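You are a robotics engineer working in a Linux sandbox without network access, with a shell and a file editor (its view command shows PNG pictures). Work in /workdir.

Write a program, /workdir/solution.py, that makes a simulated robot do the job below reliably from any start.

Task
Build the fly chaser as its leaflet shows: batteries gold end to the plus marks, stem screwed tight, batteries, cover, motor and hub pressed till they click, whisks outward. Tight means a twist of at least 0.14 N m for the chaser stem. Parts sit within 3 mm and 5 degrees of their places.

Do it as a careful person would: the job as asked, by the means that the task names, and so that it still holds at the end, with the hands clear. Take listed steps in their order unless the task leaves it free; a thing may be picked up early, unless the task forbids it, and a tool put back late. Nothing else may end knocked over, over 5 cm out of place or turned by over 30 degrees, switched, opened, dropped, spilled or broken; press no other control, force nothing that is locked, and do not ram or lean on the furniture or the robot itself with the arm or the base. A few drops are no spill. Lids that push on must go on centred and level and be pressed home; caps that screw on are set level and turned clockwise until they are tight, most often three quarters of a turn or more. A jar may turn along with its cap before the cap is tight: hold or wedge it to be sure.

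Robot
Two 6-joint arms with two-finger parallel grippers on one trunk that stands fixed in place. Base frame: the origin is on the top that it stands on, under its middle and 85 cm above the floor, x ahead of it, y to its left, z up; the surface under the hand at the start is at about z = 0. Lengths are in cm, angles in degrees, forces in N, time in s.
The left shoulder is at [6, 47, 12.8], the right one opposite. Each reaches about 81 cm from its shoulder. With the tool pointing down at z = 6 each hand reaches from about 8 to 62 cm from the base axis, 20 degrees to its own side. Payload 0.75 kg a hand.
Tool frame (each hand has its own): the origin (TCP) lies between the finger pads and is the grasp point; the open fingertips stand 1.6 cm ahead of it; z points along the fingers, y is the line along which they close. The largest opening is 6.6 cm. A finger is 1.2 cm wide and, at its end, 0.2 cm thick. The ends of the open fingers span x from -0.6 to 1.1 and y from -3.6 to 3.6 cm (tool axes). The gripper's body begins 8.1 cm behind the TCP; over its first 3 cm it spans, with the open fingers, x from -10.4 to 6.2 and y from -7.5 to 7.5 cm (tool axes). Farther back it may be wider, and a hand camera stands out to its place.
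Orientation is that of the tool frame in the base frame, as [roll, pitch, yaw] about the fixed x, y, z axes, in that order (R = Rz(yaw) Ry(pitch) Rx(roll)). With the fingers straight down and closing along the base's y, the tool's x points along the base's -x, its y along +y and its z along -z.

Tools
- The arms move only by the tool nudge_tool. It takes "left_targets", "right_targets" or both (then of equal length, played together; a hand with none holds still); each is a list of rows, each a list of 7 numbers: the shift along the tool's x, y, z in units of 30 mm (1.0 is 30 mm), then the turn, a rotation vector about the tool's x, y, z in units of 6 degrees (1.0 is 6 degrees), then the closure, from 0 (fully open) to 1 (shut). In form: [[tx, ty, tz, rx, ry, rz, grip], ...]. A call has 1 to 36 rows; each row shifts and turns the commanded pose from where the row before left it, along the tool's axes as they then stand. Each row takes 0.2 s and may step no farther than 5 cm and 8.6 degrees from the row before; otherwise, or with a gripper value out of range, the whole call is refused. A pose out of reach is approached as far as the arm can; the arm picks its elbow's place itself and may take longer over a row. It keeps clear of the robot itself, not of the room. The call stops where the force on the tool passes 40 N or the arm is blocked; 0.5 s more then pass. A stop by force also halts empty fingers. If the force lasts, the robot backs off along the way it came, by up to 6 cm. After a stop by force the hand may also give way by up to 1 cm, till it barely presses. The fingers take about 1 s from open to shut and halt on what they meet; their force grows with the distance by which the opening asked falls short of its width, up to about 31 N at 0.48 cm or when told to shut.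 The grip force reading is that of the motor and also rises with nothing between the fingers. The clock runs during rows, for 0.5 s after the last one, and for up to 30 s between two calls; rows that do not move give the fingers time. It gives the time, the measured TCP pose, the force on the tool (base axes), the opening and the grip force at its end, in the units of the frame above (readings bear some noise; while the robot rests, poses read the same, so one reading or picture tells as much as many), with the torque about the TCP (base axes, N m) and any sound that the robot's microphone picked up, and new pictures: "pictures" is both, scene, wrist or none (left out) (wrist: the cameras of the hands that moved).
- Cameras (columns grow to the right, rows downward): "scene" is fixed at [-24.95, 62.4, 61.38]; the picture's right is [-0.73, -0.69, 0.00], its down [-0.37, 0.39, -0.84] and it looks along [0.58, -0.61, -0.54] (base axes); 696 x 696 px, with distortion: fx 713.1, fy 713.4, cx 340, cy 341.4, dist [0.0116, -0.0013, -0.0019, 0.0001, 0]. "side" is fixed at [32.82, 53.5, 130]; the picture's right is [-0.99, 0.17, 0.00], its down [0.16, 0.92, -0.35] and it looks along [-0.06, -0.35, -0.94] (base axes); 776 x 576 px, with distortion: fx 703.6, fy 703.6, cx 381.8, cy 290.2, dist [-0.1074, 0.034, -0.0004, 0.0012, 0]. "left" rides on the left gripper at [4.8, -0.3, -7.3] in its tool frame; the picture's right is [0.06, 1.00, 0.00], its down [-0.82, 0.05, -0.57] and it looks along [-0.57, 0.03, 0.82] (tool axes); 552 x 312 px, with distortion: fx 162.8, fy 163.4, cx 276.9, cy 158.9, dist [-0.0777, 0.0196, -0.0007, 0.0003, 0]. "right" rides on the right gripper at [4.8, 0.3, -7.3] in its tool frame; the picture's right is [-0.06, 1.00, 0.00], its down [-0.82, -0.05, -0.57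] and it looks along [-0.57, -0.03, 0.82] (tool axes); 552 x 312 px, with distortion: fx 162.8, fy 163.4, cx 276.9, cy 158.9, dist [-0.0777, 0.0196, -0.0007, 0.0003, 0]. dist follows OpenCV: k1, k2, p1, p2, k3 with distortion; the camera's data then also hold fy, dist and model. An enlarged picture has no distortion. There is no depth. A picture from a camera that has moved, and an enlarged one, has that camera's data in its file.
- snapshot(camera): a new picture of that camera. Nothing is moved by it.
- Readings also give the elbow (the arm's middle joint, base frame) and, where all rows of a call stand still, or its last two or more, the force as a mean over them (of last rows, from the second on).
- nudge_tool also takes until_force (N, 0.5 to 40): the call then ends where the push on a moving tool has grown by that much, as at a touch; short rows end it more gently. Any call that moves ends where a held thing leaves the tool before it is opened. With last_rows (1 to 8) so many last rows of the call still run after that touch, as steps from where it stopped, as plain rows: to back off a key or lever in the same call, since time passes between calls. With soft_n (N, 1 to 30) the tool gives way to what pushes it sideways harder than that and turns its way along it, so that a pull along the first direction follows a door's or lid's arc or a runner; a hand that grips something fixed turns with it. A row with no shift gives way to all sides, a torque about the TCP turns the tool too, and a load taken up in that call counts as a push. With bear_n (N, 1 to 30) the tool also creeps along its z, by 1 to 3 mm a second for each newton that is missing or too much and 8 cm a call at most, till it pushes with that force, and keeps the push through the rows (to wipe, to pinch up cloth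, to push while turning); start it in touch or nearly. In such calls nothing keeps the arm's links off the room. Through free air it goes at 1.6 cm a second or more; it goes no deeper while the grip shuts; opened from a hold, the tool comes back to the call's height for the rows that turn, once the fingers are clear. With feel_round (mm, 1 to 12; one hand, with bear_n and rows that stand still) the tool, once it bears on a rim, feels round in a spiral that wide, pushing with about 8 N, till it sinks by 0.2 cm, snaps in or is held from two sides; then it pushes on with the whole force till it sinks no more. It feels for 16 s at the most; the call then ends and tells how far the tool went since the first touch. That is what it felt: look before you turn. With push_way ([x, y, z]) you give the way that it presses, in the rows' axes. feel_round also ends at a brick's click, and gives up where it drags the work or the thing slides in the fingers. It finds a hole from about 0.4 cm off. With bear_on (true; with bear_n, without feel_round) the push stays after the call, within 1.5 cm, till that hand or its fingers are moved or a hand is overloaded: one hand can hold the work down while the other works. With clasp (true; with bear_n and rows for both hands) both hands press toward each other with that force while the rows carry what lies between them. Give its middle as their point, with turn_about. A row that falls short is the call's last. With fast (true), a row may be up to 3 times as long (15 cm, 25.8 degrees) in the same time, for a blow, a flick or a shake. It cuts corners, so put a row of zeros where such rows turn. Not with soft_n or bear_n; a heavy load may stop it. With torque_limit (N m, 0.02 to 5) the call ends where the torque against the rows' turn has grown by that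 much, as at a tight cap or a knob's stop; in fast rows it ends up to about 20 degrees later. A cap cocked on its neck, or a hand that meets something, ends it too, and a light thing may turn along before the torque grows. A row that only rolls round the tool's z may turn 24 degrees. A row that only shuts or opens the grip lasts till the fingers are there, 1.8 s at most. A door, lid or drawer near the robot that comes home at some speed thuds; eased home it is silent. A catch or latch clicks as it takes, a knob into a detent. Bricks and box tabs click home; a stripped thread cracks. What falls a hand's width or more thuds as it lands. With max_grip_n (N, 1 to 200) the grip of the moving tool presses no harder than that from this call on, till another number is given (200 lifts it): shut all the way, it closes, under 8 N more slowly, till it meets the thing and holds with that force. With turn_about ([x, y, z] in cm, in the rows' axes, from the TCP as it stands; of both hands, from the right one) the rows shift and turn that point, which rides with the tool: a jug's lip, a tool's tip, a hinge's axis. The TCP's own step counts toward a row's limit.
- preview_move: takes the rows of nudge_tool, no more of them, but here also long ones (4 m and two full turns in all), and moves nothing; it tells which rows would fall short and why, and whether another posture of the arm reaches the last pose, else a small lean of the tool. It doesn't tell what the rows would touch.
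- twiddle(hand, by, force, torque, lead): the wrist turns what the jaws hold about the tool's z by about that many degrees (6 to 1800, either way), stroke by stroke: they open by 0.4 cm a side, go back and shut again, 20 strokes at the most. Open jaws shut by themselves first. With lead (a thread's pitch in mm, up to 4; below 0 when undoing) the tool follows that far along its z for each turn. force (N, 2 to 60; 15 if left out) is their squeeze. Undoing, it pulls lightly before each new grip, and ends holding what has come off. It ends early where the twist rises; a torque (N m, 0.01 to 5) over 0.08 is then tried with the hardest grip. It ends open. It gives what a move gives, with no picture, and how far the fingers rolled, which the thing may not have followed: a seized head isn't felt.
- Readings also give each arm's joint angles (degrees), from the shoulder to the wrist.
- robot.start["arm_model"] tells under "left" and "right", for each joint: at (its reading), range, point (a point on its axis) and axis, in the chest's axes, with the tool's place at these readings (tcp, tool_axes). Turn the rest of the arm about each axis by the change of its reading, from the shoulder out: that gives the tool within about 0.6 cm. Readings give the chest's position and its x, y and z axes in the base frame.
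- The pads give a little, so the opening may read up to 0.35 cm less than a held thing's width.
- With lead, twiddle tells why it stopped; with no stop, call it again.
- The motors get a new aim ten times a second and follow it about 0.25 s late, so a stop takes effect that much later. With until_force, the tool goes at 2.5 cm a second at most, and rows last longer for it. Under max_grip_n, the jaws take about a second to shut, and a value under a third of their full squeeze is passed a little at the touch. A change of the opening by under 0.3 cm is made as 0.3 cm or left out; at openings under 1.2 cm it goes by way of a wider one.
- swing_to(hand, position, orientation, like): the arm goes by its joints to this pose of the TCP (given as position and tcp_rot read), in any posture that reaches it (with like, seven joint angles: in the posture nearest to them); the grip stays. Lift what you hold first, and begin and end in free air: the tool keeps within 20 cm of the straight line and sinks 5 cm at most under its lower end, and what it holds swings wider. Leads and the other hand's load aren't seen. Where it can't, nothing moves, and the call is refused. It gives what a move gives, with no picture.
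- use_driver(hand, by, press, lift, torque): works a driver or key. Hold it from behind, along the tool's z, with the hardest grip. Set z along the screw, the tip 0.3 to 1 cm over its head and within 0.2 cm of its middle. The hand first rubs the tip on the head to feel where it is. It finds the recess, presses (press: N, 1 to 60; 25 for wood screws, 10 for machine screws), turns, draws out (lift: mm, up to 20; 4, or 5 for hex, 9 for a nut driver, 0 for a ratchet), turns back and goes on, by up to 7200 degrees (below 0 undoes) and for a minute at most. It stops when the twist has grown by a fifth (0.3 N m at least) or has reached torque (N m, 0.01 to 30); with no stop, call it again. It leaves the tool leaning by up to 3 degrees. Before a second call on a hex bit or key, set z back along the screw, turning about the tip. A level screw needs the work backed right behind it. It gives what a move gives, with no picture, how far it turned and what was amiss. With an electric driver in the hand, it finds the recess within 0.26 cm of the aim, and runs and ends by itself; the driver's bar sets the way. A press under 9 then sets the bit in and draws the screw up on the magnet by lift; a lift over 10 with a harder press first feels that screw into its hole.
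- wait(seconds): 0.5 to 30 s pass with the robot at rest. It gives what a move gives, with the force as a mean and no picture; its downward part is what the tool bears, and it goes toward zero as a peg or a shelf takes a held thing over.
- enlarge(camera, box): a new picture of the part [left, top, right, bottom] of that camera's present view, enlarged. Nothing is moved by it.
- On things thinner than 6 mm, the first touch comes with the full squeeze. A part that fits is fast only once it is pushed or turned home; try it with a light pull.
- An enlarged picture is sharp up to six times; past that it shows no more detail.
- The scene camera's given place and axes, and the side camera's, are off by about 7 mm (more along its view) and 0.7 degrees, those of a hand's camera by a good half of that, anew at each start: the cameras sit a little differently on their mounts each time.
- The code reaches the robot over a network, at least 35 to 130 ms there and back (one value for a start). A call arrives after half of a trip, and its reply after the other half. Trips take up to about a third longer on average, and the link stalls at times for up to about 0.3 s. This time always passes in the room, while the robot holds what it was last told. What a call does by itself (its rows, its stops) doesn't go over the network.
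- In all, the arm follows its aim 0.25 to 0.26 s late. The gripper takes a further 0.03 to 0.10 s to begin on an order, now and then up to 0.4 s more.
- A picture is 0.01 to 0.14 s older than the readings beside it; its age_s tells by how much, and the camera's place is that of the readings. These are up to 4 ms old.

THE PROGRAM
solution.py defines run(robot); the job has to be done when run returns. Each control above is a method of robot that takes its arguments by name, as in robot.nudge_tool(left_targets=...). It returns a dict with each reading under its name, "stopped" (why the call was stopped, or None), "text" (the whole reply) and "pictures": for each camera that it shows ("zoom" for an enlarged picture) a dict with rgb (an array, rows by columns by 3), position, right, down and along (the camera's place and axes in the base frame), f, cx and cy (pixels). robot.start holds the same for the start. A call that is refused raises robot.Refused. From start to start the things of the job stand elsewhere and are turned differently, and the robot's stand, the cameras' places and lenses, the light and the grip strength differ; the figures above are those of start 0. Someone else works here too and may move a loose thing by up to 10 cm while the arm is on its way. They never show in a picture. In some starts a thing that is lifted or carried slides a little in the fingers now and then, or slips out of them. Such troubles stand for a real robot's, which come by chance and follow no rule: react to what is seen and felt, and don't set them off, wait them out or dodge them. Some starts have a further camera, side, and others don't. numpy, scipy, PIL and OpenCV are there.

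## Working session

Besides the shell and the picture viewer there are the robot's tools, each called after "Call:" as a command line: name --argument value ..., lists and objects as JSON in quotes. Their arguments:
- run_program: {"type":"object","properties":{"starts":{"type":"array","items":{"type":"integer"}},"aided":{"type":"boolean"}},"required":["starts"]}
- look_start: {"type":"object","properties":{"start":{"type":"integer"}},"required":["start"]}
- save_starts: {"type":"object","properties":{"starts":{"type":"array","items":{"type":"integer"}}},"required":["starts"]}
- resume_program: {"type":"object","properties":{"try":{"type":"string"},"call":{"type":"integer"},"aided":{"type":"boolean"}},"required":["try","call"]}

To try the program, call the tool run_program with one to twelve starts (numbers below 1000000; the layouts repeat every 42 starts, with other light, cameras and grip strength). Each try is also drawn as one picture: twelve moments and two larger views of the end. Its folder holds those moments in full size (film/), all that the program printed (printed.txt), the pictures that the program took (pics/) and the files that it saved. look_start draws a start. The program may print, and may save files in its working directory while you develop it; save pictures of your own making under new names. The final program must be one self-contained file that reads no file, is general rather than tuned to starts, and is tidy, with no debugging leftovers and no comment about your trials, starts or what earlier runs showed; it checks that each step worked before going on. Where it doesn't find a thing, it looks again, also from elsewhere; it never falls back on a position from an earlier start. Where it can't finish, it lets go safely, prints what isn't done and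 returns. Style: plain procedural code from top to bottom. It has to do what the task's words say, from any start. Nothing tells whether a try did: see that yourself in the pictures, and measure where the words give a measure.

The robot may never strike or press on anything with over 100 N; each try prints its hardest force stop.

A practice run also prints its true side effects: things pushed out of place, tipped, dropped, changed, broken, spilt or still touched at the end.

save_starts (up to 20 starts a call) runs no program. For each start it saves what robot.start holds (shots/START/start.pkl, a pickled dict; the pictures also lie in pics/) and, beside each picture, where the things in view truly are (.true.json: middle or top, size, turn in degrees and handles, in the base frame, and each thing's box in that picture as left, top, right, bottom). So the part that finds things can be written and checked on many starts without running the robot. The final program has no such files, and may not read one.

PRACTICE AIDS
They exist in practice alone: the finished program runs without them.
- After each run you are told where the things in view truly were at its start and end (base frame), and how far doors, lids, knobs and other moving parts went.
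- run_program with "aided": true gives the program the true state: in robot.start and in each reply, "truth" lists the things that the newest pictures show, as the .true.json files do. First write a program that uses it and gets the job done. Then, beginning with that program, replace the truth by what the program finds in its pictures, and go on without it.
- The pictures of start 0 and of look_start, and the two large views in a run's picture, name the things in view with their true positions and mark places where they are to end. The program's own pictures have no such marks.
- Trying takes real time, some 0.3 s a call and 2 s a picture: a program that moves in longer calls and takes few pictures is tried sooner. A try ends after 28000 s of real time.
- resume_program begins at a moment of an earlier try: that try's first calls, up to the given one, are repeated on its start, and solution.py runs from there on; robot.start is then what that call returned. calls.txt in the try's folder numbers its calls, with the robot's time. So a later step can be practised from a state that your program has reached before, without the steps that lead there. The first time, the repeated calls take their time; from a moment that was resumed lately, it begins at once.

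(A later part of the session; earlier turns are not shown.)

```bash
cd /workdir && sed -n 1330,1690p dev/built.py
```

```text
        used = [posture(hand)]
        for _ in range(6):
            postures = viewpoints(hand, middle_of(base), (21, 33), (40, 90))[0]
            novelty = cdist(postures * weights, np.array(used) * weights).min(1)
            for k in np.argsort(0.15 * effort(hand, postures) - np.minimum(novelty, 90))[:1]:
                used.append(postures[k])
                travel(hand, postures[k])
                views += [close_up(hand, corners_of(base), 3.5), picture(hand)]
    return views[::2], views[1::2]


def slid_pose(views, body, radius, yaws):
    """The likeliest pose of a big thing that may be slid within a radius, and turned by these yaws."""
    poses = [moved(body['T'], np.r_[0, 0, 0, yaw * Z]) for yaw in yaws]
    return max(search(views, body['shape'], poses, disc_of(radius, 0.7), 0.8), key=lambda guess: guess[0])[1]


def find_furniture(views, name, point, radius, yaws):
    """Looks for a big thing that stands level on the table near a point."""
    body = make_body(name, shift(*point[:2], 0))
    views = best_views(views, skin_of(body), 6)
    body['T'] = slid_pose(views, body, radius, yaws)
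    return body if refine(views, body, 14, ((2, 2, 0.1), (0.3, 0.3, 4))) > 0.3 else None


def calibrate(views):
    """Finds the joints' offsets, the base and the board.  Returns all the views that were used."""
    bases = [base for view in views for base in islice(candidates([view], 'base'), 1)]
    if not bases:
        raise Trouble('the base is not in sight')
    base = max(bases, key=lambda body: body['proof'])
    close, wide = circle_base(base)
    sightings = [s for view in close for s in sighting(view, base, 6)]
    if min(sum(s['hand'] == hand for s in sightings) for hand in HANDS) < 4:
        raise Trouble('the base did not show in enough pictures')
    solve_offsets(sightings, [base])
    for view in views + close + wide:
        place_view(view)
    wood = cv2.blur(paint_map(views, WOOD), (int(62 / CELL), int(23 / CELL)), borderType=cv2.BORDER_CONSTANT)
    board = find_furniture(views, 'board', GROUND.reshape(-1, 3)[wood.argmax()], 4, range(-6, 7, 2))
    if board is None:
        raise Trouble('the board is not in sight')
    sightings = [s for view in close for s in sighting(view, base, 0)] + [s for view in wide + views for s in sighting(view, board, 1)]
    misfits = solve_offsets(sightings, [base, board])
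    if min(sum(s['hand'] == hand and s['body'] is base and m < 8 for s, m in zip(sightings, misfits)) for hand in HANDS) < 4:
        raise Trouble('the sightings of the base do not agree')
    state['things'] += [board, base]
    return [place_view(view) for view in views + wide]


def furnish(views):
    """Adds what stands behind the board, and keeps the arms high beyond its ends and where nothing was made out."""
    board = named('board')[0]['T']
    things = [zone((-13, 3), (43, 90), (0, 11), board), zone((3, 50), (51, 90), (0, 30), board),
              zone((8, 18), (-80, -38), (0, 4), board), zone((18, 40), (-80, -33), (0, 19), board)]
    for name, x, y, radius, yaw, unseen in (('leaflet', 26, -10, 8, 9, ((13, 40), (-35, 14), (0, 27))),
                                            ('scale', 27, 22, 10, 20, ((13, 45), (10, 35), (0, 21))),
                                            ('printer', 26, 41, 5, 6, ((9, 40), (33, 51), (0, 11)))):
        body = find_furniture(views, name, apply(board, (x, y, 0)), radius, np.linspace(-yaw, yaw, 7))
        things.append(zone(*unseen, board) if body is None else body)
    return things


# ---------------------------------------------------------------------------
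# Choosing grasps
# ---------------------------------------------------------------------------

FINGERTIP = np.array([0.42, 0, 1.51])


def grasps(points, toward, closing, width, beyond, tilts=(0,), cost=0.0, seats=False, aside=0.2):
    """A family of grasps about points of a part: the fingers come toward them, leaning by the tilts about the line
    that they close along, and their tips reach beyond them, or less far at a cost."""
    poses, costs = [], []
    for (k, point), tilt, less, side in product(enumerate(points), tilts, (0, 0.3, 0.55), BOTH):
        z, slant = rot(tilt * closing) @ toward, np.radians(abs(tilt))
        R = frames(np.cross(side * closing, z), z)
        depth = (beyond - less - 0.6 * np.sin(slant)) / np.cos(slant)
        if depth > 0.1 and beyond - less > 0.22:
            poses.append(pose(R, point) @ shift(-aside, 0, min(depth, beyond + 0.2) - 1.58))
            costs.append(cost + 1.5 * k + 4 * less + 10 * (beyond - less < 0.3) + abs(tilt) / 10)
    return dict(poses=np.array(poses), costs=np.array(costs), width=width, seats=seats)


def presses(top, closing, span, cost=0.0):
    """A family of ways to set both fingertips, so far apart, on the top of a part: flat, or with the corner that leads."""
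    poses, costs = [], []
    for tilt, side in product(ALL_TILTS[:7], BOTH):
        tip = FINGERTIP + np.sign(tilt) * np.array([0.51, 0, -0.04])
        poses.append(pose(frames(np.cross(side * closing, -Z), -Z), (top + 0.1) * Z) @ turn(-(tilt + 4.4) * Y) @ shift(-tip))
        costs.append(cost + abs(tilt) / 8)
    return dict(poses=np.array(poses), costs=np.array(costs), width=span, seats=False)


def clear_of_hand(name, family):
    """The grasps of a family that keep the part away from the gripper's body and its camera."""
    keep = clearance(carried(family['poses'], HAND_BALLS), [make_body(name, np.eye(4))]).min(1) > 2.6
    return dict(family, poses=family['poses'][keep], costs=family['costs'][keep])


SOME_TILTS, ALL_TILTS = (0, 12, -12, 24, -24), (0, 12, -12, 24, -24, 36, -36, 48, -48)
GRASPS = {name: [clear_of_hand(name, family) for family in families] for name, families in dict(
    battery=[grasps([(0, 0, 0)], -Z, Y, 1.44, 0.8, ALL_TILTS, seats=True),
             grasps([(1.7, 0, 0), (-1.7, 0, 0)], -Z, Y, 1.44, 0.8, ALL_TILTS, 3),
             grasps([(0, 0, 0.25)], -Z, X, 5.0, 0.45, (0,), 5)] + [
        grasps([(1.8 * k, 0, 0)], -k * X, Y, 1.44, 0.7, SOME_TILTS, 5) for k in BOTH],
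    cover=[grasps([(0, 0, 3.3)], -Z, Y, 1.32, 0.75, SOME_TILTS + (36, -36), seats=True),
           grasps([(0, 0, 3.3)], -Z, X, 4.02, 0.75, SOME_TILTS, 5, seats=True)] + [
        grasps([(0, 3.27 * k, 0.8)], Z, Y, 0.2, 0.8, ALL_TILTS, 5) for k in BOTH] + [
        grasps([(1.3 * k, 0, 3.3)], -k * X, Y, 1.32, 0.7, (0,), 5) for k in BOTH],
    stem=[grasps([(0, 0, 10)], -Z, Y, 2.18, 1.2, SOME_TILTS, seats=True),
          grasps([(0, 0, 8.5), (0, 0, 6), (0, 0, 4)], -X, Y, 2.18, 1.0, ALL_TILTS, 1, seats=True)],
    motor=[grasps([(0, 0, 2.6)], -Z, Y, 3.4, 1.2, SOME_TILTS, seats=True),
           grasps([(0, 0, 2.3), (0, 0, 1.2)], -X, Y, 3.4, 1.0, ALL_TILTS, 1, seats=True)],
    hub=[grasps([(0, 0, 0.85)], -Z, Y, 1.79, 0.65, SOME_TILTS + (36, -36), seats=True),
         grasps([(2.1, 0, 0.85)], -Z, Y, 1.44, 0.65, ALL_TILTS, 4, seats=True),
         grasps([(0, 0, 0.85)], -Z, X, 5.4, 0.65, SOME_TILTS, 6, seats=True),
         grasps([(2.1, 0, 0.8)], Z, Y, 1.44, 0.6, SOME_TILTS, 3)] + [
        grasps([(2.1, 0, 0.8)], k * Y, Z, 1.59, 0.6, SOME_TILTS, 3) for k in BOTH] + [
        grasps([(2.1, 0, 0.8)], -X, closing, 1.5, 0.6, SOME_TILTS, 4) for closing in (Y, Z)],
    whisk=[grasps([(0, 0, 0.85)], -Z, Y, 1.4, 0.65, SOME_TILTS + (36, -36), seats=True)] + [
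        grasps([(3.5, 0, 1), (5, 0, 1), (7, 0, 1)], k * Y, Z, 0.18, 0.7, SOME_TILTS, 3) for k in BOTH] + [
        grasps([(9, 0, 1), (11, 0, 1), (12.6, 0, 1)], k * Y, Z, 0.18, 0.9, ALL_TILTS, 10) for k in BOTH] + [
        grasps([(3, 0, 1), (4.5, 0, 1)], k * Z, Y, 1.6, 0.7, ALL_TILTS[:7], 12) for k in BOTH] + [
        grasps([(0, 0, -0.88)], Z, closing, 0.8, 0.5, SOME_TILTS, 3) for closing in (X, Y)]).items()}
ROUND = np.arange(0, 360, 12)
ALIKE = dict(battery=hinge(0, ROUND), cover=hinge(2, [0, 180]), stem=hinge(2, ROUND),
             motor=hinge(2, ROUND), hub=hinge(2, [0, 180]), whisk=hinge(2, [0]))
SPARE = (1.8, 0.8)
BACK_OFF = 5.0
NONE = dict(cost=np.inf)
WAYS = {'direct': dict(cost=0, tries=200), 'handover': dict(cost=12, tries=10), 'relay': dict(cost=20, tries=3),
        'two handovers': dict(cost=28, tries=4)}


def comfort(postures):
    """A cost for postures near the joints' stops, with the elbow or the wrist straight, or the wrist much twisted."""
    cost = np.maximum(18 - joint_room(postures), 0) / 4 + np.maximum(35 - abs(postures[..., 4]), 0) / 8
    cost += np.maximum(abs(postures[..., 3]) - 50, 0) / 25 + np.maximum(postures[..., 2] - 125, 0) / 5 + np.maximum(40 - postures[..., 2], 0) / 2
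    return np.where((joint_room(postures) > 2.5) & (abs(postures[..., 4]) > 12), cost, np.inf)


def work_costs(hand, poses, away, width, bodies, near=0.05, needed=BACK_OFF):
    """The cost of bringing the tool to each of these poses, with the fingers so far open, by a way that is free for so many cm.

    The fingers should keep more than a least clearance, above all at their sides."""
    postures = joints_for(hand, poses)
    cost, balls = comfort(postures), hand_balls(width)
    for far, least in ((0, near - 0.25), (BACK_OFF / 2, near - 0.15), (BACK_OFF, 0.4), (1.7 * BACK_OFF, 0.4)):
        ok, barred = np.flatnonzero(np.isfinite(cost)), np.inf if far <= needed else 3.0
        back = poses[ok]
        back[:, :3, 3] += far * np.broadcast_to(away, (len(poses), 3))[ok]
        joints = joints_for(hand, back, postures[ok])
        strain = np.where(abs(joints - postures[ok]).max(1) < 35, comfort(joints) / 4, np.inf)
        cost[ok] += np.minimum(strain, barred)
        joints, ok = joints[np.isfinite(strain)], ok[np.isfinite(strain)]
        if len(ok):
            arm = arm_balls(hand, joints, balls)
            room = clearance(arm, bodies)
            fingers, rest = room[:, :FINGERS].min(1), room[:, FINGERS:].min(1)
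            cost[ok] += np.where((fingers > least) & (rest > 0.6), np.maximum(2.5 - rest, 0), barred)
            if far == 0:
                beside = clearance(arm[:, :FINGERS] + [0, 0, 0.25, 0.25], bodies, 1).min(1)
                cost[ok] += 6 * np.maximum(0.25 - fingers, 0) + 100 * np.maximum(near - fingers, 0)
                cost[ok] += 40 * np.maximum(near - beside, 0) * (near > 0)
    return cost


def closing_costs(poses, wide, width, bodies):
    """A cost for things that the fingers would meet as they close from one opening to another."""
    rooms = [clearance(carried(poses, hand_balls(w)[:FINGERS]), bodies, 0).min(1) for w in np.linspace(wide, width + 0.1, 5)]
    return 200 * (rooms[0] - np.min(rooms, 0))


def pick_costs(hand, body, poses, width):
    """For each of these poses of the tool, the cost of taking a part of this width there, and how far to open for it."""
    costs, widths, bodies = np.full(len(poses), np.inf), np.zeros(len(poses)), things_but(body)
    tried = np.flatnonzero((poses[:, 2, 2] < -0.35) & (abs(poses[:, 2, 1]) < 0.5))
    for extra, wide in enumerate(np.minimum(np.add(width, SPARE), FULL_OPENING)):
        cost = 3 * extra + work_costs(hand, poses[tried], -poses[tried, :3, 2], wide, bodies)
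        cost[np.isfinite(cost)] += closing_costs(poses[tried[np.isfinite(cost)]], wide, width, bodies)
        better = cost < costs[tried]
        costs[tried[better]], widths[tried[better]] = cost[better], wide
        tried = tried[cost > 8]
    ok = np.flatnonzero(np.isfinite(costs))
    costs[ok] += work_costs(hand, poses[ok], Z, width, bodies, -np.inf, BACK_OFF / 2) / 3
    for T in state['tried']:
        costs += ramp(norm(poses[:, :3, 3] - T[:3, 3]), 2.5, 1) * (4 + 8 * ramp(angle(poses[:, :3, 2], T[:3, 2]), 30, 8))
    return costs + 10 * abs(poses[:, 2, 1]) + state['random'].uniform(0, state['doubt'], len(poses)), widths


def picks(hand, body, family, leans=(0,)):
    """The ways of taking a lying part with the grasps of a family; where the hand leans aside, the part tips as it is gripped."""
    holds = (ALIKE[body['name']][:, None] @ family['poses']).reshape(-1, 4, 4)
    reaches = (holds @ shift(Z) @ hinge(0, leans)[:, None] @ shift(-Z)).reshape(-1, 4, 4)
    costs, widths = pick_costs(hand, body, body['T'] @ reaches, family['width'])
    costs += np.repeat(np.abs(leans), len(holds)) * 0.7
    count = len(family['costs'])
    best = costs.reshape(-1, count).argmin(0) * count + np.arange(count)
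    return [dict(hand=hand, cost=costs[k] + cost, grasp=holds[k % len(holds)], reach=reaches[k], open=widths[k],
                 width=family['width'], seats=family['seats']) for k, cost in zip(best, family['costs']) if np.isfinite(costs[k])]


def seat_costs(hand, body, goals, grasps, width):
    """The costs of setting a part down, for each goal and grasp, and those goals; they include the poses that look alike."""
    goals = (np.array(goals)[:, None] @ ALIKE[body['name']]).reshape(-1, 4, 4)
    flat = (goals[:, None] @ grasps).reshape(-1, 4, 4)
    costs = np.full(len(flat), np.inf)
    level = np.flatnonzero((abs(flat[:, 2, 1]) < 0.25) & (flat[:, 2, 2] < 0.1))
    costs[level] = 20 * abs(flat[level, 2, 1]) + 4 * (1 + flat[level, 2, 2]) + state['random'].uniform(0, state['doubt'], len(level))
    for away in (Z + 0 * flat[:, :3, 2], -flat[:, :3, 2]):
        costs[level] += work_costs(hand, flat[level], away[level], width + 0.5, things_but(body), -0.12) / 2
        level = level[np.isfinite(costs[level])]
    costs[level] += abs(joints_for(hand, flat[level])[:, 5]) / 120
    return costs.reshape(len(goals), -1), goals


def offers(hand, body, goals):
    """The grasps that a hand may take a part over with: those that set it at a goal or, without goals, all."""
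    found = []
    for family in GRASPS[body['name']]:
        if family['seats'] or goals is None:
            costs = family['costs'] + (seat_costs(hand, body, goals, family['poses'], family['width'])[0].min(0) if goals else 0)
            found += [dict(hand=hand, cost=cost, grasp=alike @ grasp, open=min(family['width'] + SPARE[0], FULL_OPENING),
                           width=family['width'], seats=family['seats'])
                      for grasp, cost in zip(family['poses'], costs) if np.isfinite(cost) for alike in ALIKE[body['name']]]
    return found


def beside(hold, takes):
    """The best of the takes that leave room for the hand that holds the part."""
    takes = [take for take in takes if take['grasp'][:3, 2] @ hold['grasp'][:3, 2] < 0.52]
    takes = sorted(takes, key=lambda take: take['cost'] + state['random'].uniform(0, 4))[:250]
    giving = [dict(balls=carried(hold['grasp'] @ shift(-back * Z), hand_balls(hold['width'] + spare))) for back, spare in ((0, 0), (1.5, 1))]
    rooms = (clearance(carried(take['grasp'], hand_balls(take['open'])), giving, 1).min() for take in takes)
    return [dict(take, cost=take['cost'] + 12 * max(0.6 - room, 0)) for take, room in zip(takes, rooms) if room > 0.15]


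def meetings(hold, body, takes):
    """Yields the ways for the other hand to take a part from this hold, the best first; each tells the giver's posture.

    The part is held out so that its weight does not swing it about the fingertips."""
    giver, taker, random = hold['hand'], OTHER[hold['hand']], state['random']
    if not takes:
        return
    places = np.zeros((4000, 4, 4)) + np.eye(4)
    places[:, :3, :3] = Rotation.random(len(places), random_state=random).as_matrix()
    places[:, :3, 3] = random.uniform((18, -22, 9), (38, 22, 28), (len(places), 3))
    postures = joints_for(giver, places @ hold['grasp'])
    swinging = places[:, 2, :3] @ np.cross(apply(inv(body['T']), middle_of(body)) - hold['grasp'][:3, 3], hold['grasp'][:3, 1])
    costs = comfort(postures) + abs(places[:, 1, 3]) / 20 + (places[:, 2, 3] - 9) / 5 + np.maximum(abs(swinging) - 2, 0)
    keep = np.flatnonzero(costs < 7)[:500]
    skin = carried(inv(hold['grasp']), body['shape']['skin'])
    keep = keep[room_at(giver, postures[keep], things_but(body), np.vstack([hand_balls(hold['width']), skin])) > 3.5]
    poses = places[keep, None] @ np.array([take['grasp'] for take in takes])
    costs = costs[keep, None] + comfort(joints_for(taker, poses)) + [take['cost'] for take in takes] + 2 * poses[..., 2, 2]
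    for k in np.argsort(costs, axis=None)[:80]:
        i, j = divmod(k, len(takes))
        T, own, joints = poses[i, j][None], (places[keep[i]] @ hold['grasp'])[None], postures[keep[i]]
        bodies = things_but(body) + [dict(balls=arm_balls(giver, joints, hand_balls(hold['width'])))]
        cost = costs[i, j] + work_costs(taker, T, -T[:, :3, 2], takes[j]['open'], bodies)[0]
        if np.isfinite(cost):
            bodies[-1] = dict(balls=arm_balls(taker, joints_for(taker, T[0]), hand_balls(takes[j]['width'])))
            if np.isfinite(work_costs(giver, own, -own[:, :3, 2], hold['width'] + 1, bodies)[0]):
                yield dict(takes[j], reach=takes[j]['grasp'], cost=cost, posture=joints)


def lay_places(hold, body):
    """Free places on the board where a hand can lay a part from this hold, each with its cost, the best first."""
    name, board = body['name'], named('board')
    rests = [rest for rest, _ in PARTS[name]['rests'] if name != 'battery' or rest == UPRIGHT]
    goals = np.array([resting(name, rest, yaw, apply(board[0]['T'], (x, y, 0))) for rest in rests
                      for yaw, x, y in state['random'].uniform((0, -8, -27), (360, 8, 27), (120, 3))])
    skins = carried(shift(0.5 * Z) @ goals, body['shape']['skin'])
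    goals = goals[(clearance(skins, solid_things(body)).min(1) > 3) & (clearance(skins, board).min(1) > 0)
                  & lies_over('board', skins[..., :3], 1).all(1)]
    if not len(goals):
        return []
    costs, goals = seat_costs(hold['hand'], body, shift(0.2 * Z) @ goals, hold['grasp'][None], hold['width'])
    costs, goals = costs.reshape(-1, len(ALIKE[name])), goals.reshape(-1, len(ALIKE[name]), 4, 4)
    places = [dict(cost=row.min(), place=alike[row.argmin()]) for row, alike in zip(costs, goals) if np.isfinite(row.min())]
    return sorted(places, key=lambda place: place['cost'])


def way_on(hold, body, goals, way):
    """The first step, with the cost of all, for getting a held part to one of the goals in this way."""
    hand, other = hold['hand'], OTHER[hold['hand']]
    if way == 'direct' and hold['seats']:
        return dict(cost=seat_costs(hand, body, goals, hold['grasp'][None], hold['width'])[0].min())
    if way == 'handover':
        return next(meetings(hold, body, beside(hold, offers(other, body, goals))), NONE)
    if way == 'two handovers':
        finals = offers(hand, body, goals)
        takes = list(islice((take for take in beside(hold, offers(other, body, None)) if beside(take, finals)), 25)) if finals else []
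        for meeting in islice(meetings(hold, body, takes), 0, 30, 5):
            last = next(meetings(meeting, body, beside(meeting, finals)), None)
            if last is not None:
                return dict(meeting, cost=meeting['cost'] + last['cost'] / 2)
    if way == 'relay':
        finishers, others = [hand for hand in HANDS if offers(hand, body, goals)], state['things']
        places = sorted(lay_places(hold, body), key=lambda lay: lay['cost'] + min(
            [norm(lay['place'][:3, 3] - SHOULDER[finisher]) / 3 for finisher in finishers], default=0))[:6]
        try:
            state['things'] = things_but(body)
            return cheapest(dict(lay, cost=lay['cost'] + choose_pick(dict(body, T=lay['place']), goals, ['direct'])['cost'])
                            for lay in places)
        finally:
            state['things'] = others
    return NONE


def cheapest(plans):
    return min(plans, key=lambda plan: plan['cost'], default=NONE)


def choose_pick(body, goals, ways=tuple(WAYS)):
    """The best way to take a lying part so that it can be brought to one of the goals."""
    finishers, best = [hand for hand in HANDS if offers(hand, body, goals)], NONE
    for leans in [(0,)] + [(-24, -12, 12, 24)] * (len(ALIKE[body['name']]) < 3 and len(ways) > 1):
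        if best['cost'] < 30:
            break
        kinds = [sorted(picks(hand, body, family, leans), key=lambda hold: hold['cost']) for hand in HANDS
                 for family in GRASPS[body['name']] if len(ways) > 1 or (family['seats'] and hand in finishers)]
        ranked = sorted(((hold['cost'] + 2 * rank, hold) for kind in kinds for rank, hold in enumerate(kind)), key=lambda entry: entry[0])
        for way in ways:
            holds = [hold for _, hold in ranked if way == 'relay' or (OTHER[hold['hand']] if way == 'handover' else hold['hand']) in finishers]
            for hold in holds[:WAYS[way]['tries']]:
                if hold['cost'] + WAYS[way]['cost'] + 3 * (way != 'direct') < best['cost']:
                    best = cheapest([best, dict(hold, way=way, cost=hold['cost'] + WAYS[way]['cost'] + way_on(hold, body, goals, way)['cost'])])
    return best


# ---------------------------------------------------------------------------
# Taking and holding parts
# ---------------------------------------------------------------------------

def holder():
    return next((hand for hand in HANDS if state[hand]['held'] is not None), None)


def free_hand(point):
    """The empty hand that is nearest to a point."""
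    return min(HANDS, key=lambda hand: (state[hand]['held'] is not None, norm(SHOULDER[hand] - point)))


def chaser():
    """The base and what sits on it."""
    return [body for body in state['things'] if body['name'] == 'base' or body.get('trust')]


def put(body, T):
    """Gives a thing a new pose.  The pieces of the chaser move together, but motor and hub turn only what is on them."""
    change, slide = T @ inv(body['T']), shift(T[:3, 3] - body['T'][:3, 3])
    level = body['T'][2, 3] if body['name'] in ('motor', 'hub') else -np.inf
    for piece in chaser() if any(body is piece for piece in chaser()) else [body]:
        piece['T'] = (change if piece['T'][2, 3] >= level else slide) @ piece['T']


def two_views(hand, body, steepness=(40, 85), most_hidden=0.35):
    """Close-ups of a part from two sides, and not along it if it is long."""
    spans, views = np.ptp(body['shape']['points'], axis=0), []
```

```bash
cd /workdir && sed -n 1690,2040p dev/built.py
```

```text
    spans, views = np.ptp(body['shape']['points'], axis=0), []
    length = body['T'][:3, spans.argmax()] if spans.max() > 2.5 * np.median(spans) else None
    grip(hand, FULL_OPENING)
    for _ in range(2):
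        views.append(look_at(hand, skin_of(body), solid_things(body), views, np.add((12, 18), 0.6 * spans.max()),
                             steepness, 2.2, length, most_hidden))
    return views


def best_fit(views, body, poses, doubt, reach, stands_for=None):
    """Fits a body from where it is thought to be and from other poses, and keeps the best.  Returns how well that matches."""
    trials = [dict(body, T=T) for T in [body['T'], *poses]]
    for trial, step in product(trials, (reach, 7)):
        trial['match'] = refine(views, trial, step, doubt, stands_for)
    body.update(max(trials, key=lambda trial: merit(trial) + 0.08 * abs(trial['proof']) * (trial is trials[0])))
    return body['match']


def likeliest(found):
    return [T for _, T in sorted(found, key=lambda guess: -guess[0])[:3]]


def askew(views, shape, poses, heights):
    """The likeliest of these poses, each of which may lie a little aside and at these heights."""
    return likeliest(search(views, shape, poses, np.vstack([disc_of(1.5, 0.3) + z * Z for z in heights]), 0.2))


def fit_lying(views, body):
    """A copy of a part that is fitted to close-ups, or None if it does not show.

    It may lie level, be cocked in its seat or be propped up on something.  Only its handle tells which way up the
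    cover is, and without it any white card looks much like it."""
    name, part = body['name'], dict(body)
    lying = find_near(views, name, middle_of(body), 2.0, PARTS[name]['rests'], body)
    poses = [lying['T']] if lying else []
    if body.get('trust'):
        cocked = [body['T'] @ turn(by) for by in product((-10, 0, 10), range(-24, 25, 8), (-10, 0, 10))]
        poses += askew(views, body['shape'], cocked, (-0.5, 0, 0.5, 1))
    if best_fit(views, part, poses, (0.5, 5), 14, body) < 0.65 and not body.get('trust'):
        middle = shift(middle_of(part))
        tipped = [middle @ turn(by) @ inv(middle) @ part['T'] for by in product(*[range(-24, 25, 12)] * 2, [0])]
        best_fit(views, part, askew(views, body['shape'], tipped, np.arange(-2, 2.1, 0.5)), (0.5, 5), 14, body)
    if name == 'cover' and not body.get('trust'):
        flipped = dict(part, T=part['T'] @ shift(2.31 * Z) @ turn(180 * X))
        best_fit(views, flipped, [], (0.5, 5), 14, body)
        part = max(part, flipped, key=lambda trial: merit(trial) * (1 + 0.02 * trial['T'][2, 2]))
    return part if part['match'] > (0.4 if name != 'cover' else 0.45 if part['T'][2, 2] > 0.5 else 0.55) else None


def inspect(body, target):
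    """Looks at a part closely and finds its pose afresh, and those of its neighbours, the target's last.  False if it is not there.

    What carries a part high up is right under it, even if it does not show."""
    hand, board = free_hand(middle_of(body)), named('board')[0]
    park(OTHER[hand])
    views = two_views(hand, body)
    part = fit_lying(views, body)
    if part is None:
        return False
    skin, slide = carried(part['T'], part['shape']['skin']), shift(*(part['T'] - body['T'])[:2, 3], 0)
    body['T'] = part['T']
    for other in things_but(body, *chaser()) + [target]:
        trial, poses = dict(other), [slide @ other['T']] if body.get('trust') and other is target else []
        if other['name'] in (*PARTS, 'board') and clearance(skin, [other]).min() < 3:
            poses += askew(views, other['shape'], poses, (0,)) if other['name'] == 'base' else []
            if best_fit(views, trial, poses, (0.25, 0.02 if other is board else 1), 12, other) > 0.45 and trial['seen'] > 50:
                put(other, trial['T'])
            elif poses and other['name'] != 'base':
                put(other, poses[0])
    body['T'] = part['T']
    lowest = min(corners_of(body), key=lambda corner: corner[2])
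    level = min(board['T'][2, 3], lowest[2] - BOARD_Z * lies_over('board', lowest, 0.5))
    board['T'][2, 3] = named('table')[0]['T'][2, 3] = np.clip(level, -0.5, 0.5)
    return True


def fit_held(hand, views, leeway, pivots, wary):
    """Finds how a part sits in the fingers; it may have slid between them or pivoted about their tips.

    A round part is taken not to have spun.  False if it does not show; where the part seems to have moved far,
    it has to match better by a wary amount."""
    body, T = state[hand]['held'], tool(hand)
    part, pinch = dict(body), T @ shift(0.2, 0, 1.2)
    poses = [pinch @ turn(pivot * Y) @ inv(pinch) @ body['T'] for pivot in range(-pivots, pivots + 1, 5)]
    poses = likeliest(search(views, body['shape'], poses, disc_of(2.0, 0.2, (T[:3, 0], T[:3, 2])), 0.15 + leeway / 2))
    match = best_fit(views, part, poses, (np.add((0.2, 0, 0.2), leeway), (3, 5, 3), T[:3, :3]), 20, body)
    spin = body['shape']['spin']
    part['T'] = part['T'] @ turn(spin * (rotvec(inv(part['T']) @ body['T']) @ spin))
    shows = match > 0.32 + wary * ramp(norm(skin_of(part) - skin_of(body)).max(), 0.5, 2)
    if shows:
        body.update(T=part['T'], in_hand=inv(T) @ part['T'])
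    return shows


def measure_from_aside(hand):
    """Finds how a part sits in the fingers with the camera of the other hand."""
    body = state[hand]['held']
    if not fit_held(hand, two_views(OTHER[hand], body, (-20, 85), 0.6), 0.4, 90, 0.08):
        raise Trouble(f"the {body['name']} does not show in the fingers")


def measure_held(hand):
    """Finds how a part sits in the fingers, with the hand's own camera if that shows it."""
    skin = skin_of(state[hand]['held'])
    near = norm(skin - tool(hand)[:3, 3]) < 6
    if not fit_held(hand, [close_up(hand, points, 1.5) for points in ([skin] if near.all() else [skin[near], skin])], 0.1, 40, 0.3):
        measure_from_aside(hand)
        park(OTHER[hand])


def clear_posture(hand, T, away, near=None):
    """The posture with most room about it that the tool comes to from a pose by a straight and free way."""
    joints, fars = joints_for(hand, T, near), np.arange(2, 13)
    postures = joints_for(hand, np.array([shift(far * away) @ T for far in fars]), joints)
    postures = postures[np.cumprod((joint_room(postures) > 1) & (abs(postures - joints).max(1) < 60)) > 0]
    if not len(postures):
        raise NoWay('the place is out of reach')
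    room = clearance(arm_balls(hand, postures, tool_balls(hand)), obstacles(hand))
    rest, fars = room[:, FINGERS:].min(1), fars[:len(room)]
    free = np.cumprod((rest > 0.8) | (np.diff(rest, prepend=rest[0]) > -0.05)) > 0
    return postures[np.argmax((np.minimum(room.min(1), 2.2) - 0.03 * fars - 0.4 * np.maximum(BACK_OFF - fars, 0))[free])]


def approach(hand, T, away):
    """Travels to where the tool can glide to a pose against a way."""
    travel(hand, clear_posture(hand, T, away))


def withdraw(hand, away):
    """Glides along a way till the arm has room about it."""
    with suppress(NoWay):
        glide(hand, tool_at(hand, clear_posture(hand, tool(hand), away, posture(hand))), 1.0)


def reach_for(body, plan):
    """Brings a hand to a grasp, having checked on the way in that the part is where it was seen.  Returns the pose aimed at."""
    hand, T = plan['hand'], body['T'] @ plan['reach']
    state['tried'].append(T)
    grip(hand, plan['open'])
    approach(hand, T, -T[:3, 2])
    glide(hand, T @ shift(-3.2 * Z))
    skin, check = skin_of(body), dict(body)
    view = close_up(hand, skin[norm(skin - T[:3, 3]) < 7], 1.2)
    for reach in (24, 8):
        match = refine([view], check, reach, (0.2, 1.5), body)
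    change, sight = gap(T, check['T'] @ plan['reach']), unit((T - view['T'])[:3, 3])
    change[:3] += sight * (np.clip(change[:3] @ sight, -0.3, 0.3) - change[:3] @ sight)
    change[3:] /= max(norm(change[3:]) / 2.5, 1)
    if match < 0.34 or norm(change[:3]) > 0.8:
        raise Trouble(f"the {body['name']} is not where it was seen")
    T = moved(T, change)
    settle(hand, T @ shift(-1.8 * Z))
    if creep(hand, T, 1.5 * Z, T[:3, 2], 0.12, 2.2, 4) > 0.4:
        raise Trouble(f"the fingers do not get at the {body['name']}")
    return T


def take(body, plan):
    hand, T = plan['hand'], reach_for(body, plan)
    in_hand = shift(gap(np.eye(4), inv(tool(hand)) @ T)[:3] * [1, 0, 1]) @ inv(plan['grasp'])
    grip(hand, 0)
    if not 0.96 * plan['width'] - 0.33 < opening(hand) < plan['width'] + 0.3:
        grip(hand, plan['open'])
        raise Trouble(f"the fingers missed the {body['name']}")
    state['tried'].pop()
    state[OTHER[hand]]['held'], state[hand]['held'], state['clicks'] = None, body, 0
    body.update(T=tool(hand) @ in_hand, in_hand=in_hand, width=plan['width'], seats=plan['seats'], tries=0)


def let_go(hand, spare=0.9):
    """Opens the fingers a little and draws them back."""
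    state[hand]['held'] = None
    grip(hand, opening(hand) + spare)
    withdraw(hand, -tool(hand)[:3, 2])


def way_up(hand):
    """Straight up, unless a slant keeps the gripper's body from rubbing along something."""
    ways = unit([(x, y, 1.5) for x, y in product((0, -1, 1), repeat=2)])
    poses = np.array([[shift(far * way) @ tool(hand) for far in (1, 2, 4)] for way in ways])
    return ways[np.argmax(clearance(carried(poses, HAND_BALLS), obstacles(hand), 1).min(2).mean(1) + 2 * ways[:, 2])]


def pick_up(body, goals):
    plan = choose_pick(body, goals)
    if np.isinf(plan['cost']):
        raise NoWay(f"no grasp brings the {body['name']} to its place")
    park(OTHER[plan['hand']])
    take(body, plan)
    withdraw(plan['hand'], way_up(plan['hand']))


def hand_over(giver, meeting):
    """The other hand looks at the held part and takes it, and the giver draws back."""
    taker, body = OTHER[giver], state[giver]['held']
    park(taker)
    travel(giver, meeting['posture'])
    planned = body['in_hand'] @ meeting['grasp']
    for measure in (measure_held, measure_from_aside):
        measure(giver)
        change = gap(planned, body['in_hand'] @ meeting['grasp'])
        T, bodies = (body['T'] @ meeting['grasp'])[None], things_but(body) + [arm_body(giver)]
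        far = norm(change[:3]) > 0.6 or norm(change[3:]) > 6
        if far and np.isinf(work_costs(taker, T, -T[:, :3, 2], meeting['open'], bodies, 0.3)[0]):
            raise Trouble(f"the {body['name']} has slid in the fingers")
    take(body, meeting)
    let_go(giver, 1.3)
    park(giver)


def hold_of(hand):
    body = state[hand]['held']
    return dict(hand=hand, grasp=inv(body['in_hand']), width=body['width'], seats=body['seats'])


def lay_down(hand, place=None):
    """Lays the held part on a place, or on any free one."""
    body = state[hand]['held']
    if place is None:
        place = cheapest(lay_places(hold_of(hand), body)).get('place')
    if place is None:
        raise NoWay(f"there is no place to lay the {body['name']} down")
    park(OTHER[hand])
    approach(hand, place @ inv(body['in_hand']), Z)
    try:
        measure_held(hand)
    except Trouble:
        if holder() is None:
            raise
    T = place @ inv(body['in_hand'])
    settle(hand, shift(1.2 * Z) @ T)
    creep(hand, shift(-0.3 * Z) @ T, 1.5 * Z, -Z, 1, 1.0, 2)
    let_go(hand)


# ---------------------------------------------------------------------------
# Setting parts in their places
# ---------------------------------------------------------------------------

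# For each part: what it goes on, its seats there, how far over a seat it begins to enter and is let go, the point that
# enters first, the space to watch as it does so, and the top that the fingertips press on: along which axes, and how far apart.
JOINTS = dict(
    battery=dict(on='base', seats=[shift(HOLDER_X, k * CELL_Y, 3.28) for k in BOTH], entry=1.2, rests=0.2, tip=(0, 0, 0),
                 space=box(3.5, 2, (-1, 3)), top=0.65, spans=[(Y, 0.6)]),
    cover=dict(on='base', seats=[shift(HOLDER_X, 0, DECK_Z)], entry=2.01, rests=0.2, tip=(0, 0, 0),
               space=box(4, 3.6, (0, 5.5)), top=3.86, spans=[(X, 2.8), (Y, 0.4, 1)]),
    stem=dict(on='base', seats=[shift(STUD_X, 0, 2.55)], entry=1.3, rests=0.65, tip=(0, 0, 0), space=box(2, 2, (-1, 4.5)), top=10.2),
    motor=dict(on='stem', seats=[shift(0, 0, 12)], entry=1.4, rests=0.45, tip=(0, 0, 0),
               space=box(1.8, 1.8, (-3.5, 7.5)), top=4.48, spans=[(Y, 2.2)]),
    hub=dict(on='motor', seats=[shift(0, 0, 4.48)], entry=1.2, rests=0.2, tip=(0, 0, 0),
             space=box(2.7, 1.7, (-3, 4)), top=1.59, spans=[(X, 2.6), (Y, 1.1, 2)]),
    whisk=dict(on='hub', seats=[turn(a * Z) @ shift(SOCKET_X, 0, 1.59) for a in (0, 180)], entry=1.21, rests=0, tip=(0, 0, -1.2),
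               space=box((-4.5, 3), 1.5, (-2.5, 4)), top=1.6, spans=[(Y, 0.5), (X, 0.5, 1)]))


def hub_seats(motor):
    """The hub may sit at any turn: these are the seats at which the whisks, which lie to the left, go on best."""
    whisk, family = make_body('whisk', np.eye(4)), GRASPS['whisk'][0]
    seats = JOINTS['hub']['seats'][0] @ hinge(2, np.arange(0, 180, 15))
    sockets = (motor['T'] @ seats[:, None] @ np.array(JOINTS['whisk']['seats'])).reshape(-1, 4, 4)
    costs = [(seat_costs(hand, whisk, sockets, family['poses'], family['width'])[0] + family['costs']).min(1) for hand in HANDS]
    room = clearance(carried(sockets, whisk['shape']['skin']), things_but(*chaser()), 8).min(1)
    costs = (np.minimum(np.minimum(costs[0], costs[1] + 15), 50) + 3 * (8 - room)).reshape(-1, 2).sum(1)
    return list(seats[costs <= max(costs.min() + 2, np.sort(costs)[2])])


def watch(hand, points, across):
    """Puts the other hand's camera where it sees these points from the side and across a direction.  Returns its view, if any."""
    own = dict(T=lens(hand, tool(hand))['T'])
    with suppress(NoWay):
        grip(OTHER[hand], FULL_OPENING)
        return [look_at(OTHER[hand], points, [], [own], (13, 24), (8, 45), 1.0, unit(across * [1, 1, 0]), 0.6)]
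    return []


def compare(hand, target, points, aside, reach, doubt):
    """Measures the held part and what it goes on in the hand's own picture and in views from aside.  False if the target does not show."""
    part, T = state[hand]['held'], tool(hand)
    rigs = [view.setdefault('rig', dict(T=view['T'], info=spread(0.4, 0.25))) for view in aside]
    views = [close_up(hand, points, 0.6)] + aside
    held = dict(shape=part['shape'], T=part['T'], prior=part['T'], info=spread((0.15, 0.05, 0.15), (1, 2.5, 1), T[:3, :3]))
    fixed = dict(shape=target['shape'], T=target['T'], prior=target['T'], info=spread(*doubt))
    for step in (reach, 9):
        lines = fit(views, [held, fixed] + surroundings(part, target), step, rigs)
    if held['match'] < 0.33 or (fixed['match'] < 0.35 and (aside or fixed['seen'] > 60)):
        raise Trouble(f"the {part['name']} and the {target['name']} do not show as they should")
    part.update(T=held['T'], in_hand=inv(tool(hand)) @ held['T'])
    put(target, fixed['T'])
    return fixed['seen'] > 60


def nearest_alike(part, place):
    """Of the poses in which a part looks the same, the one that is turned least from a place."""
    return max(part['T'] @ ALIKE[part['name']], key=lambda T: np.trace(T[:3, :3].T @ place[:3, :3]))


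def misfit(part, target, seat):
    """How far a part's tip is beside and over a seat, and by how many degrees the part is turned from it.

    A battery has more play along its length."""
    tip, place = JOINTS[part['name']]['tip'], target['T'] @ seat
    miss = (apply(part['T'], tip) - apply(place, tip)) @ target['T'][:3, :3]
    axes = dict(battery=[0], cover=[0, 2], whisk=[0, 2]).get(part['name'], [2])
    turned = max(angle(nearest_alike(part, place)[:3, k], place[:3, k]) for k in axes)
    return norm(miss[:2] * [0.6 if part['name'] == 'battery' else 1, 1]), miss[2], turned


def push(hand, T, point, way, most, step=3):
    """Presses along a way with a force that grows by steps till something clicks, or the tool gets as far as pose T.

    The fingers keep a part level along the line that joins them; across that line it may tip, so there the wrist steers."""
    clicks, across = state['clicks'], unit(np.cross(T[:3, 1], way))
    for k in range(3 * most // step):
        miss = miss_of(hand, T, point)[:3]
        if state['clicks'] > clicks or miss @ way < 0 or state['reading']['stopped']:
            break
        if k % 3 == 0:
            lean(hand, step * way, point, max(10 // step, 1))
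        elif abs(miss @ across) > 0.06:
            send(hand, [command_of(hand) + steering(hand, point, way, 0.8 * np.clip(miss @ across, -0.4, 0.4) * across)], may_stop=True)
    relax(hand)


def set_in(hand, target, seats):
    """Lowers the held part into one of its seats on the target, watching from two sides, and lets go of it.

    Where the hand's own camera does not see the target, or the part catches on the rim, the other one looks from two sides;
    if it keeps catching, it is tried a little to each side."""
    part = state[hand]['held']
    joint = JOINTS[part['name']]
    entry, way = joint['entry'], -target['T'][:3, 2]
    costs, goals = seat_costs(hand, part, target['T'] @ seats, inv(part['in_hand'])[None], part['width'])
    seat = inv(target['T']) @ goals[costs.argmin()]

    def over(height, x=0.0, y=0.0):
        return target['T'] @ shift(x, y, height) @ seat @ inv(part['in_hand']), apply(part['in_hand'], joint['tip'])

    park(OTHER[hand])
    approach(hand, over(entry + 0.5)[0], Z)
    measure_held(hand)
    glide(hand, over(entry + 2.2)[0])
    in_sight = compare(hand, target, apply(target['T'] @ seat, joint['space']), [], 24, (0.3, 1))
    points = apply(target['T'] @ seat, joint['space'])
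    watched = watch(hand, points, np.cross(tool(hand)[:3, 1], Z))
    compare(hand, target, points, watched, 24, (0.4, 1.5))
    for attempt, off in enumerate(((0, 0), (0, 0), (0, 0), (0, 0.15), (0, -0.15), (0.15, 0), (-0.15, 0))):
        settle(hand, *over(entry + 1.1))
        views = [close_up(OTHER[hand], points, 1.0) for _ in watched]
        if views and (attempt % 2 or attempt == 0 and not in_sight):
            views += watch(hand, points, points.mean(0) - views[0]['T'][:3, 3])
        compare(hand, target, points, views, *((20, (0.3, 0.7)) if len(views) > 1 else (14, (0.1, 0.5))))
```

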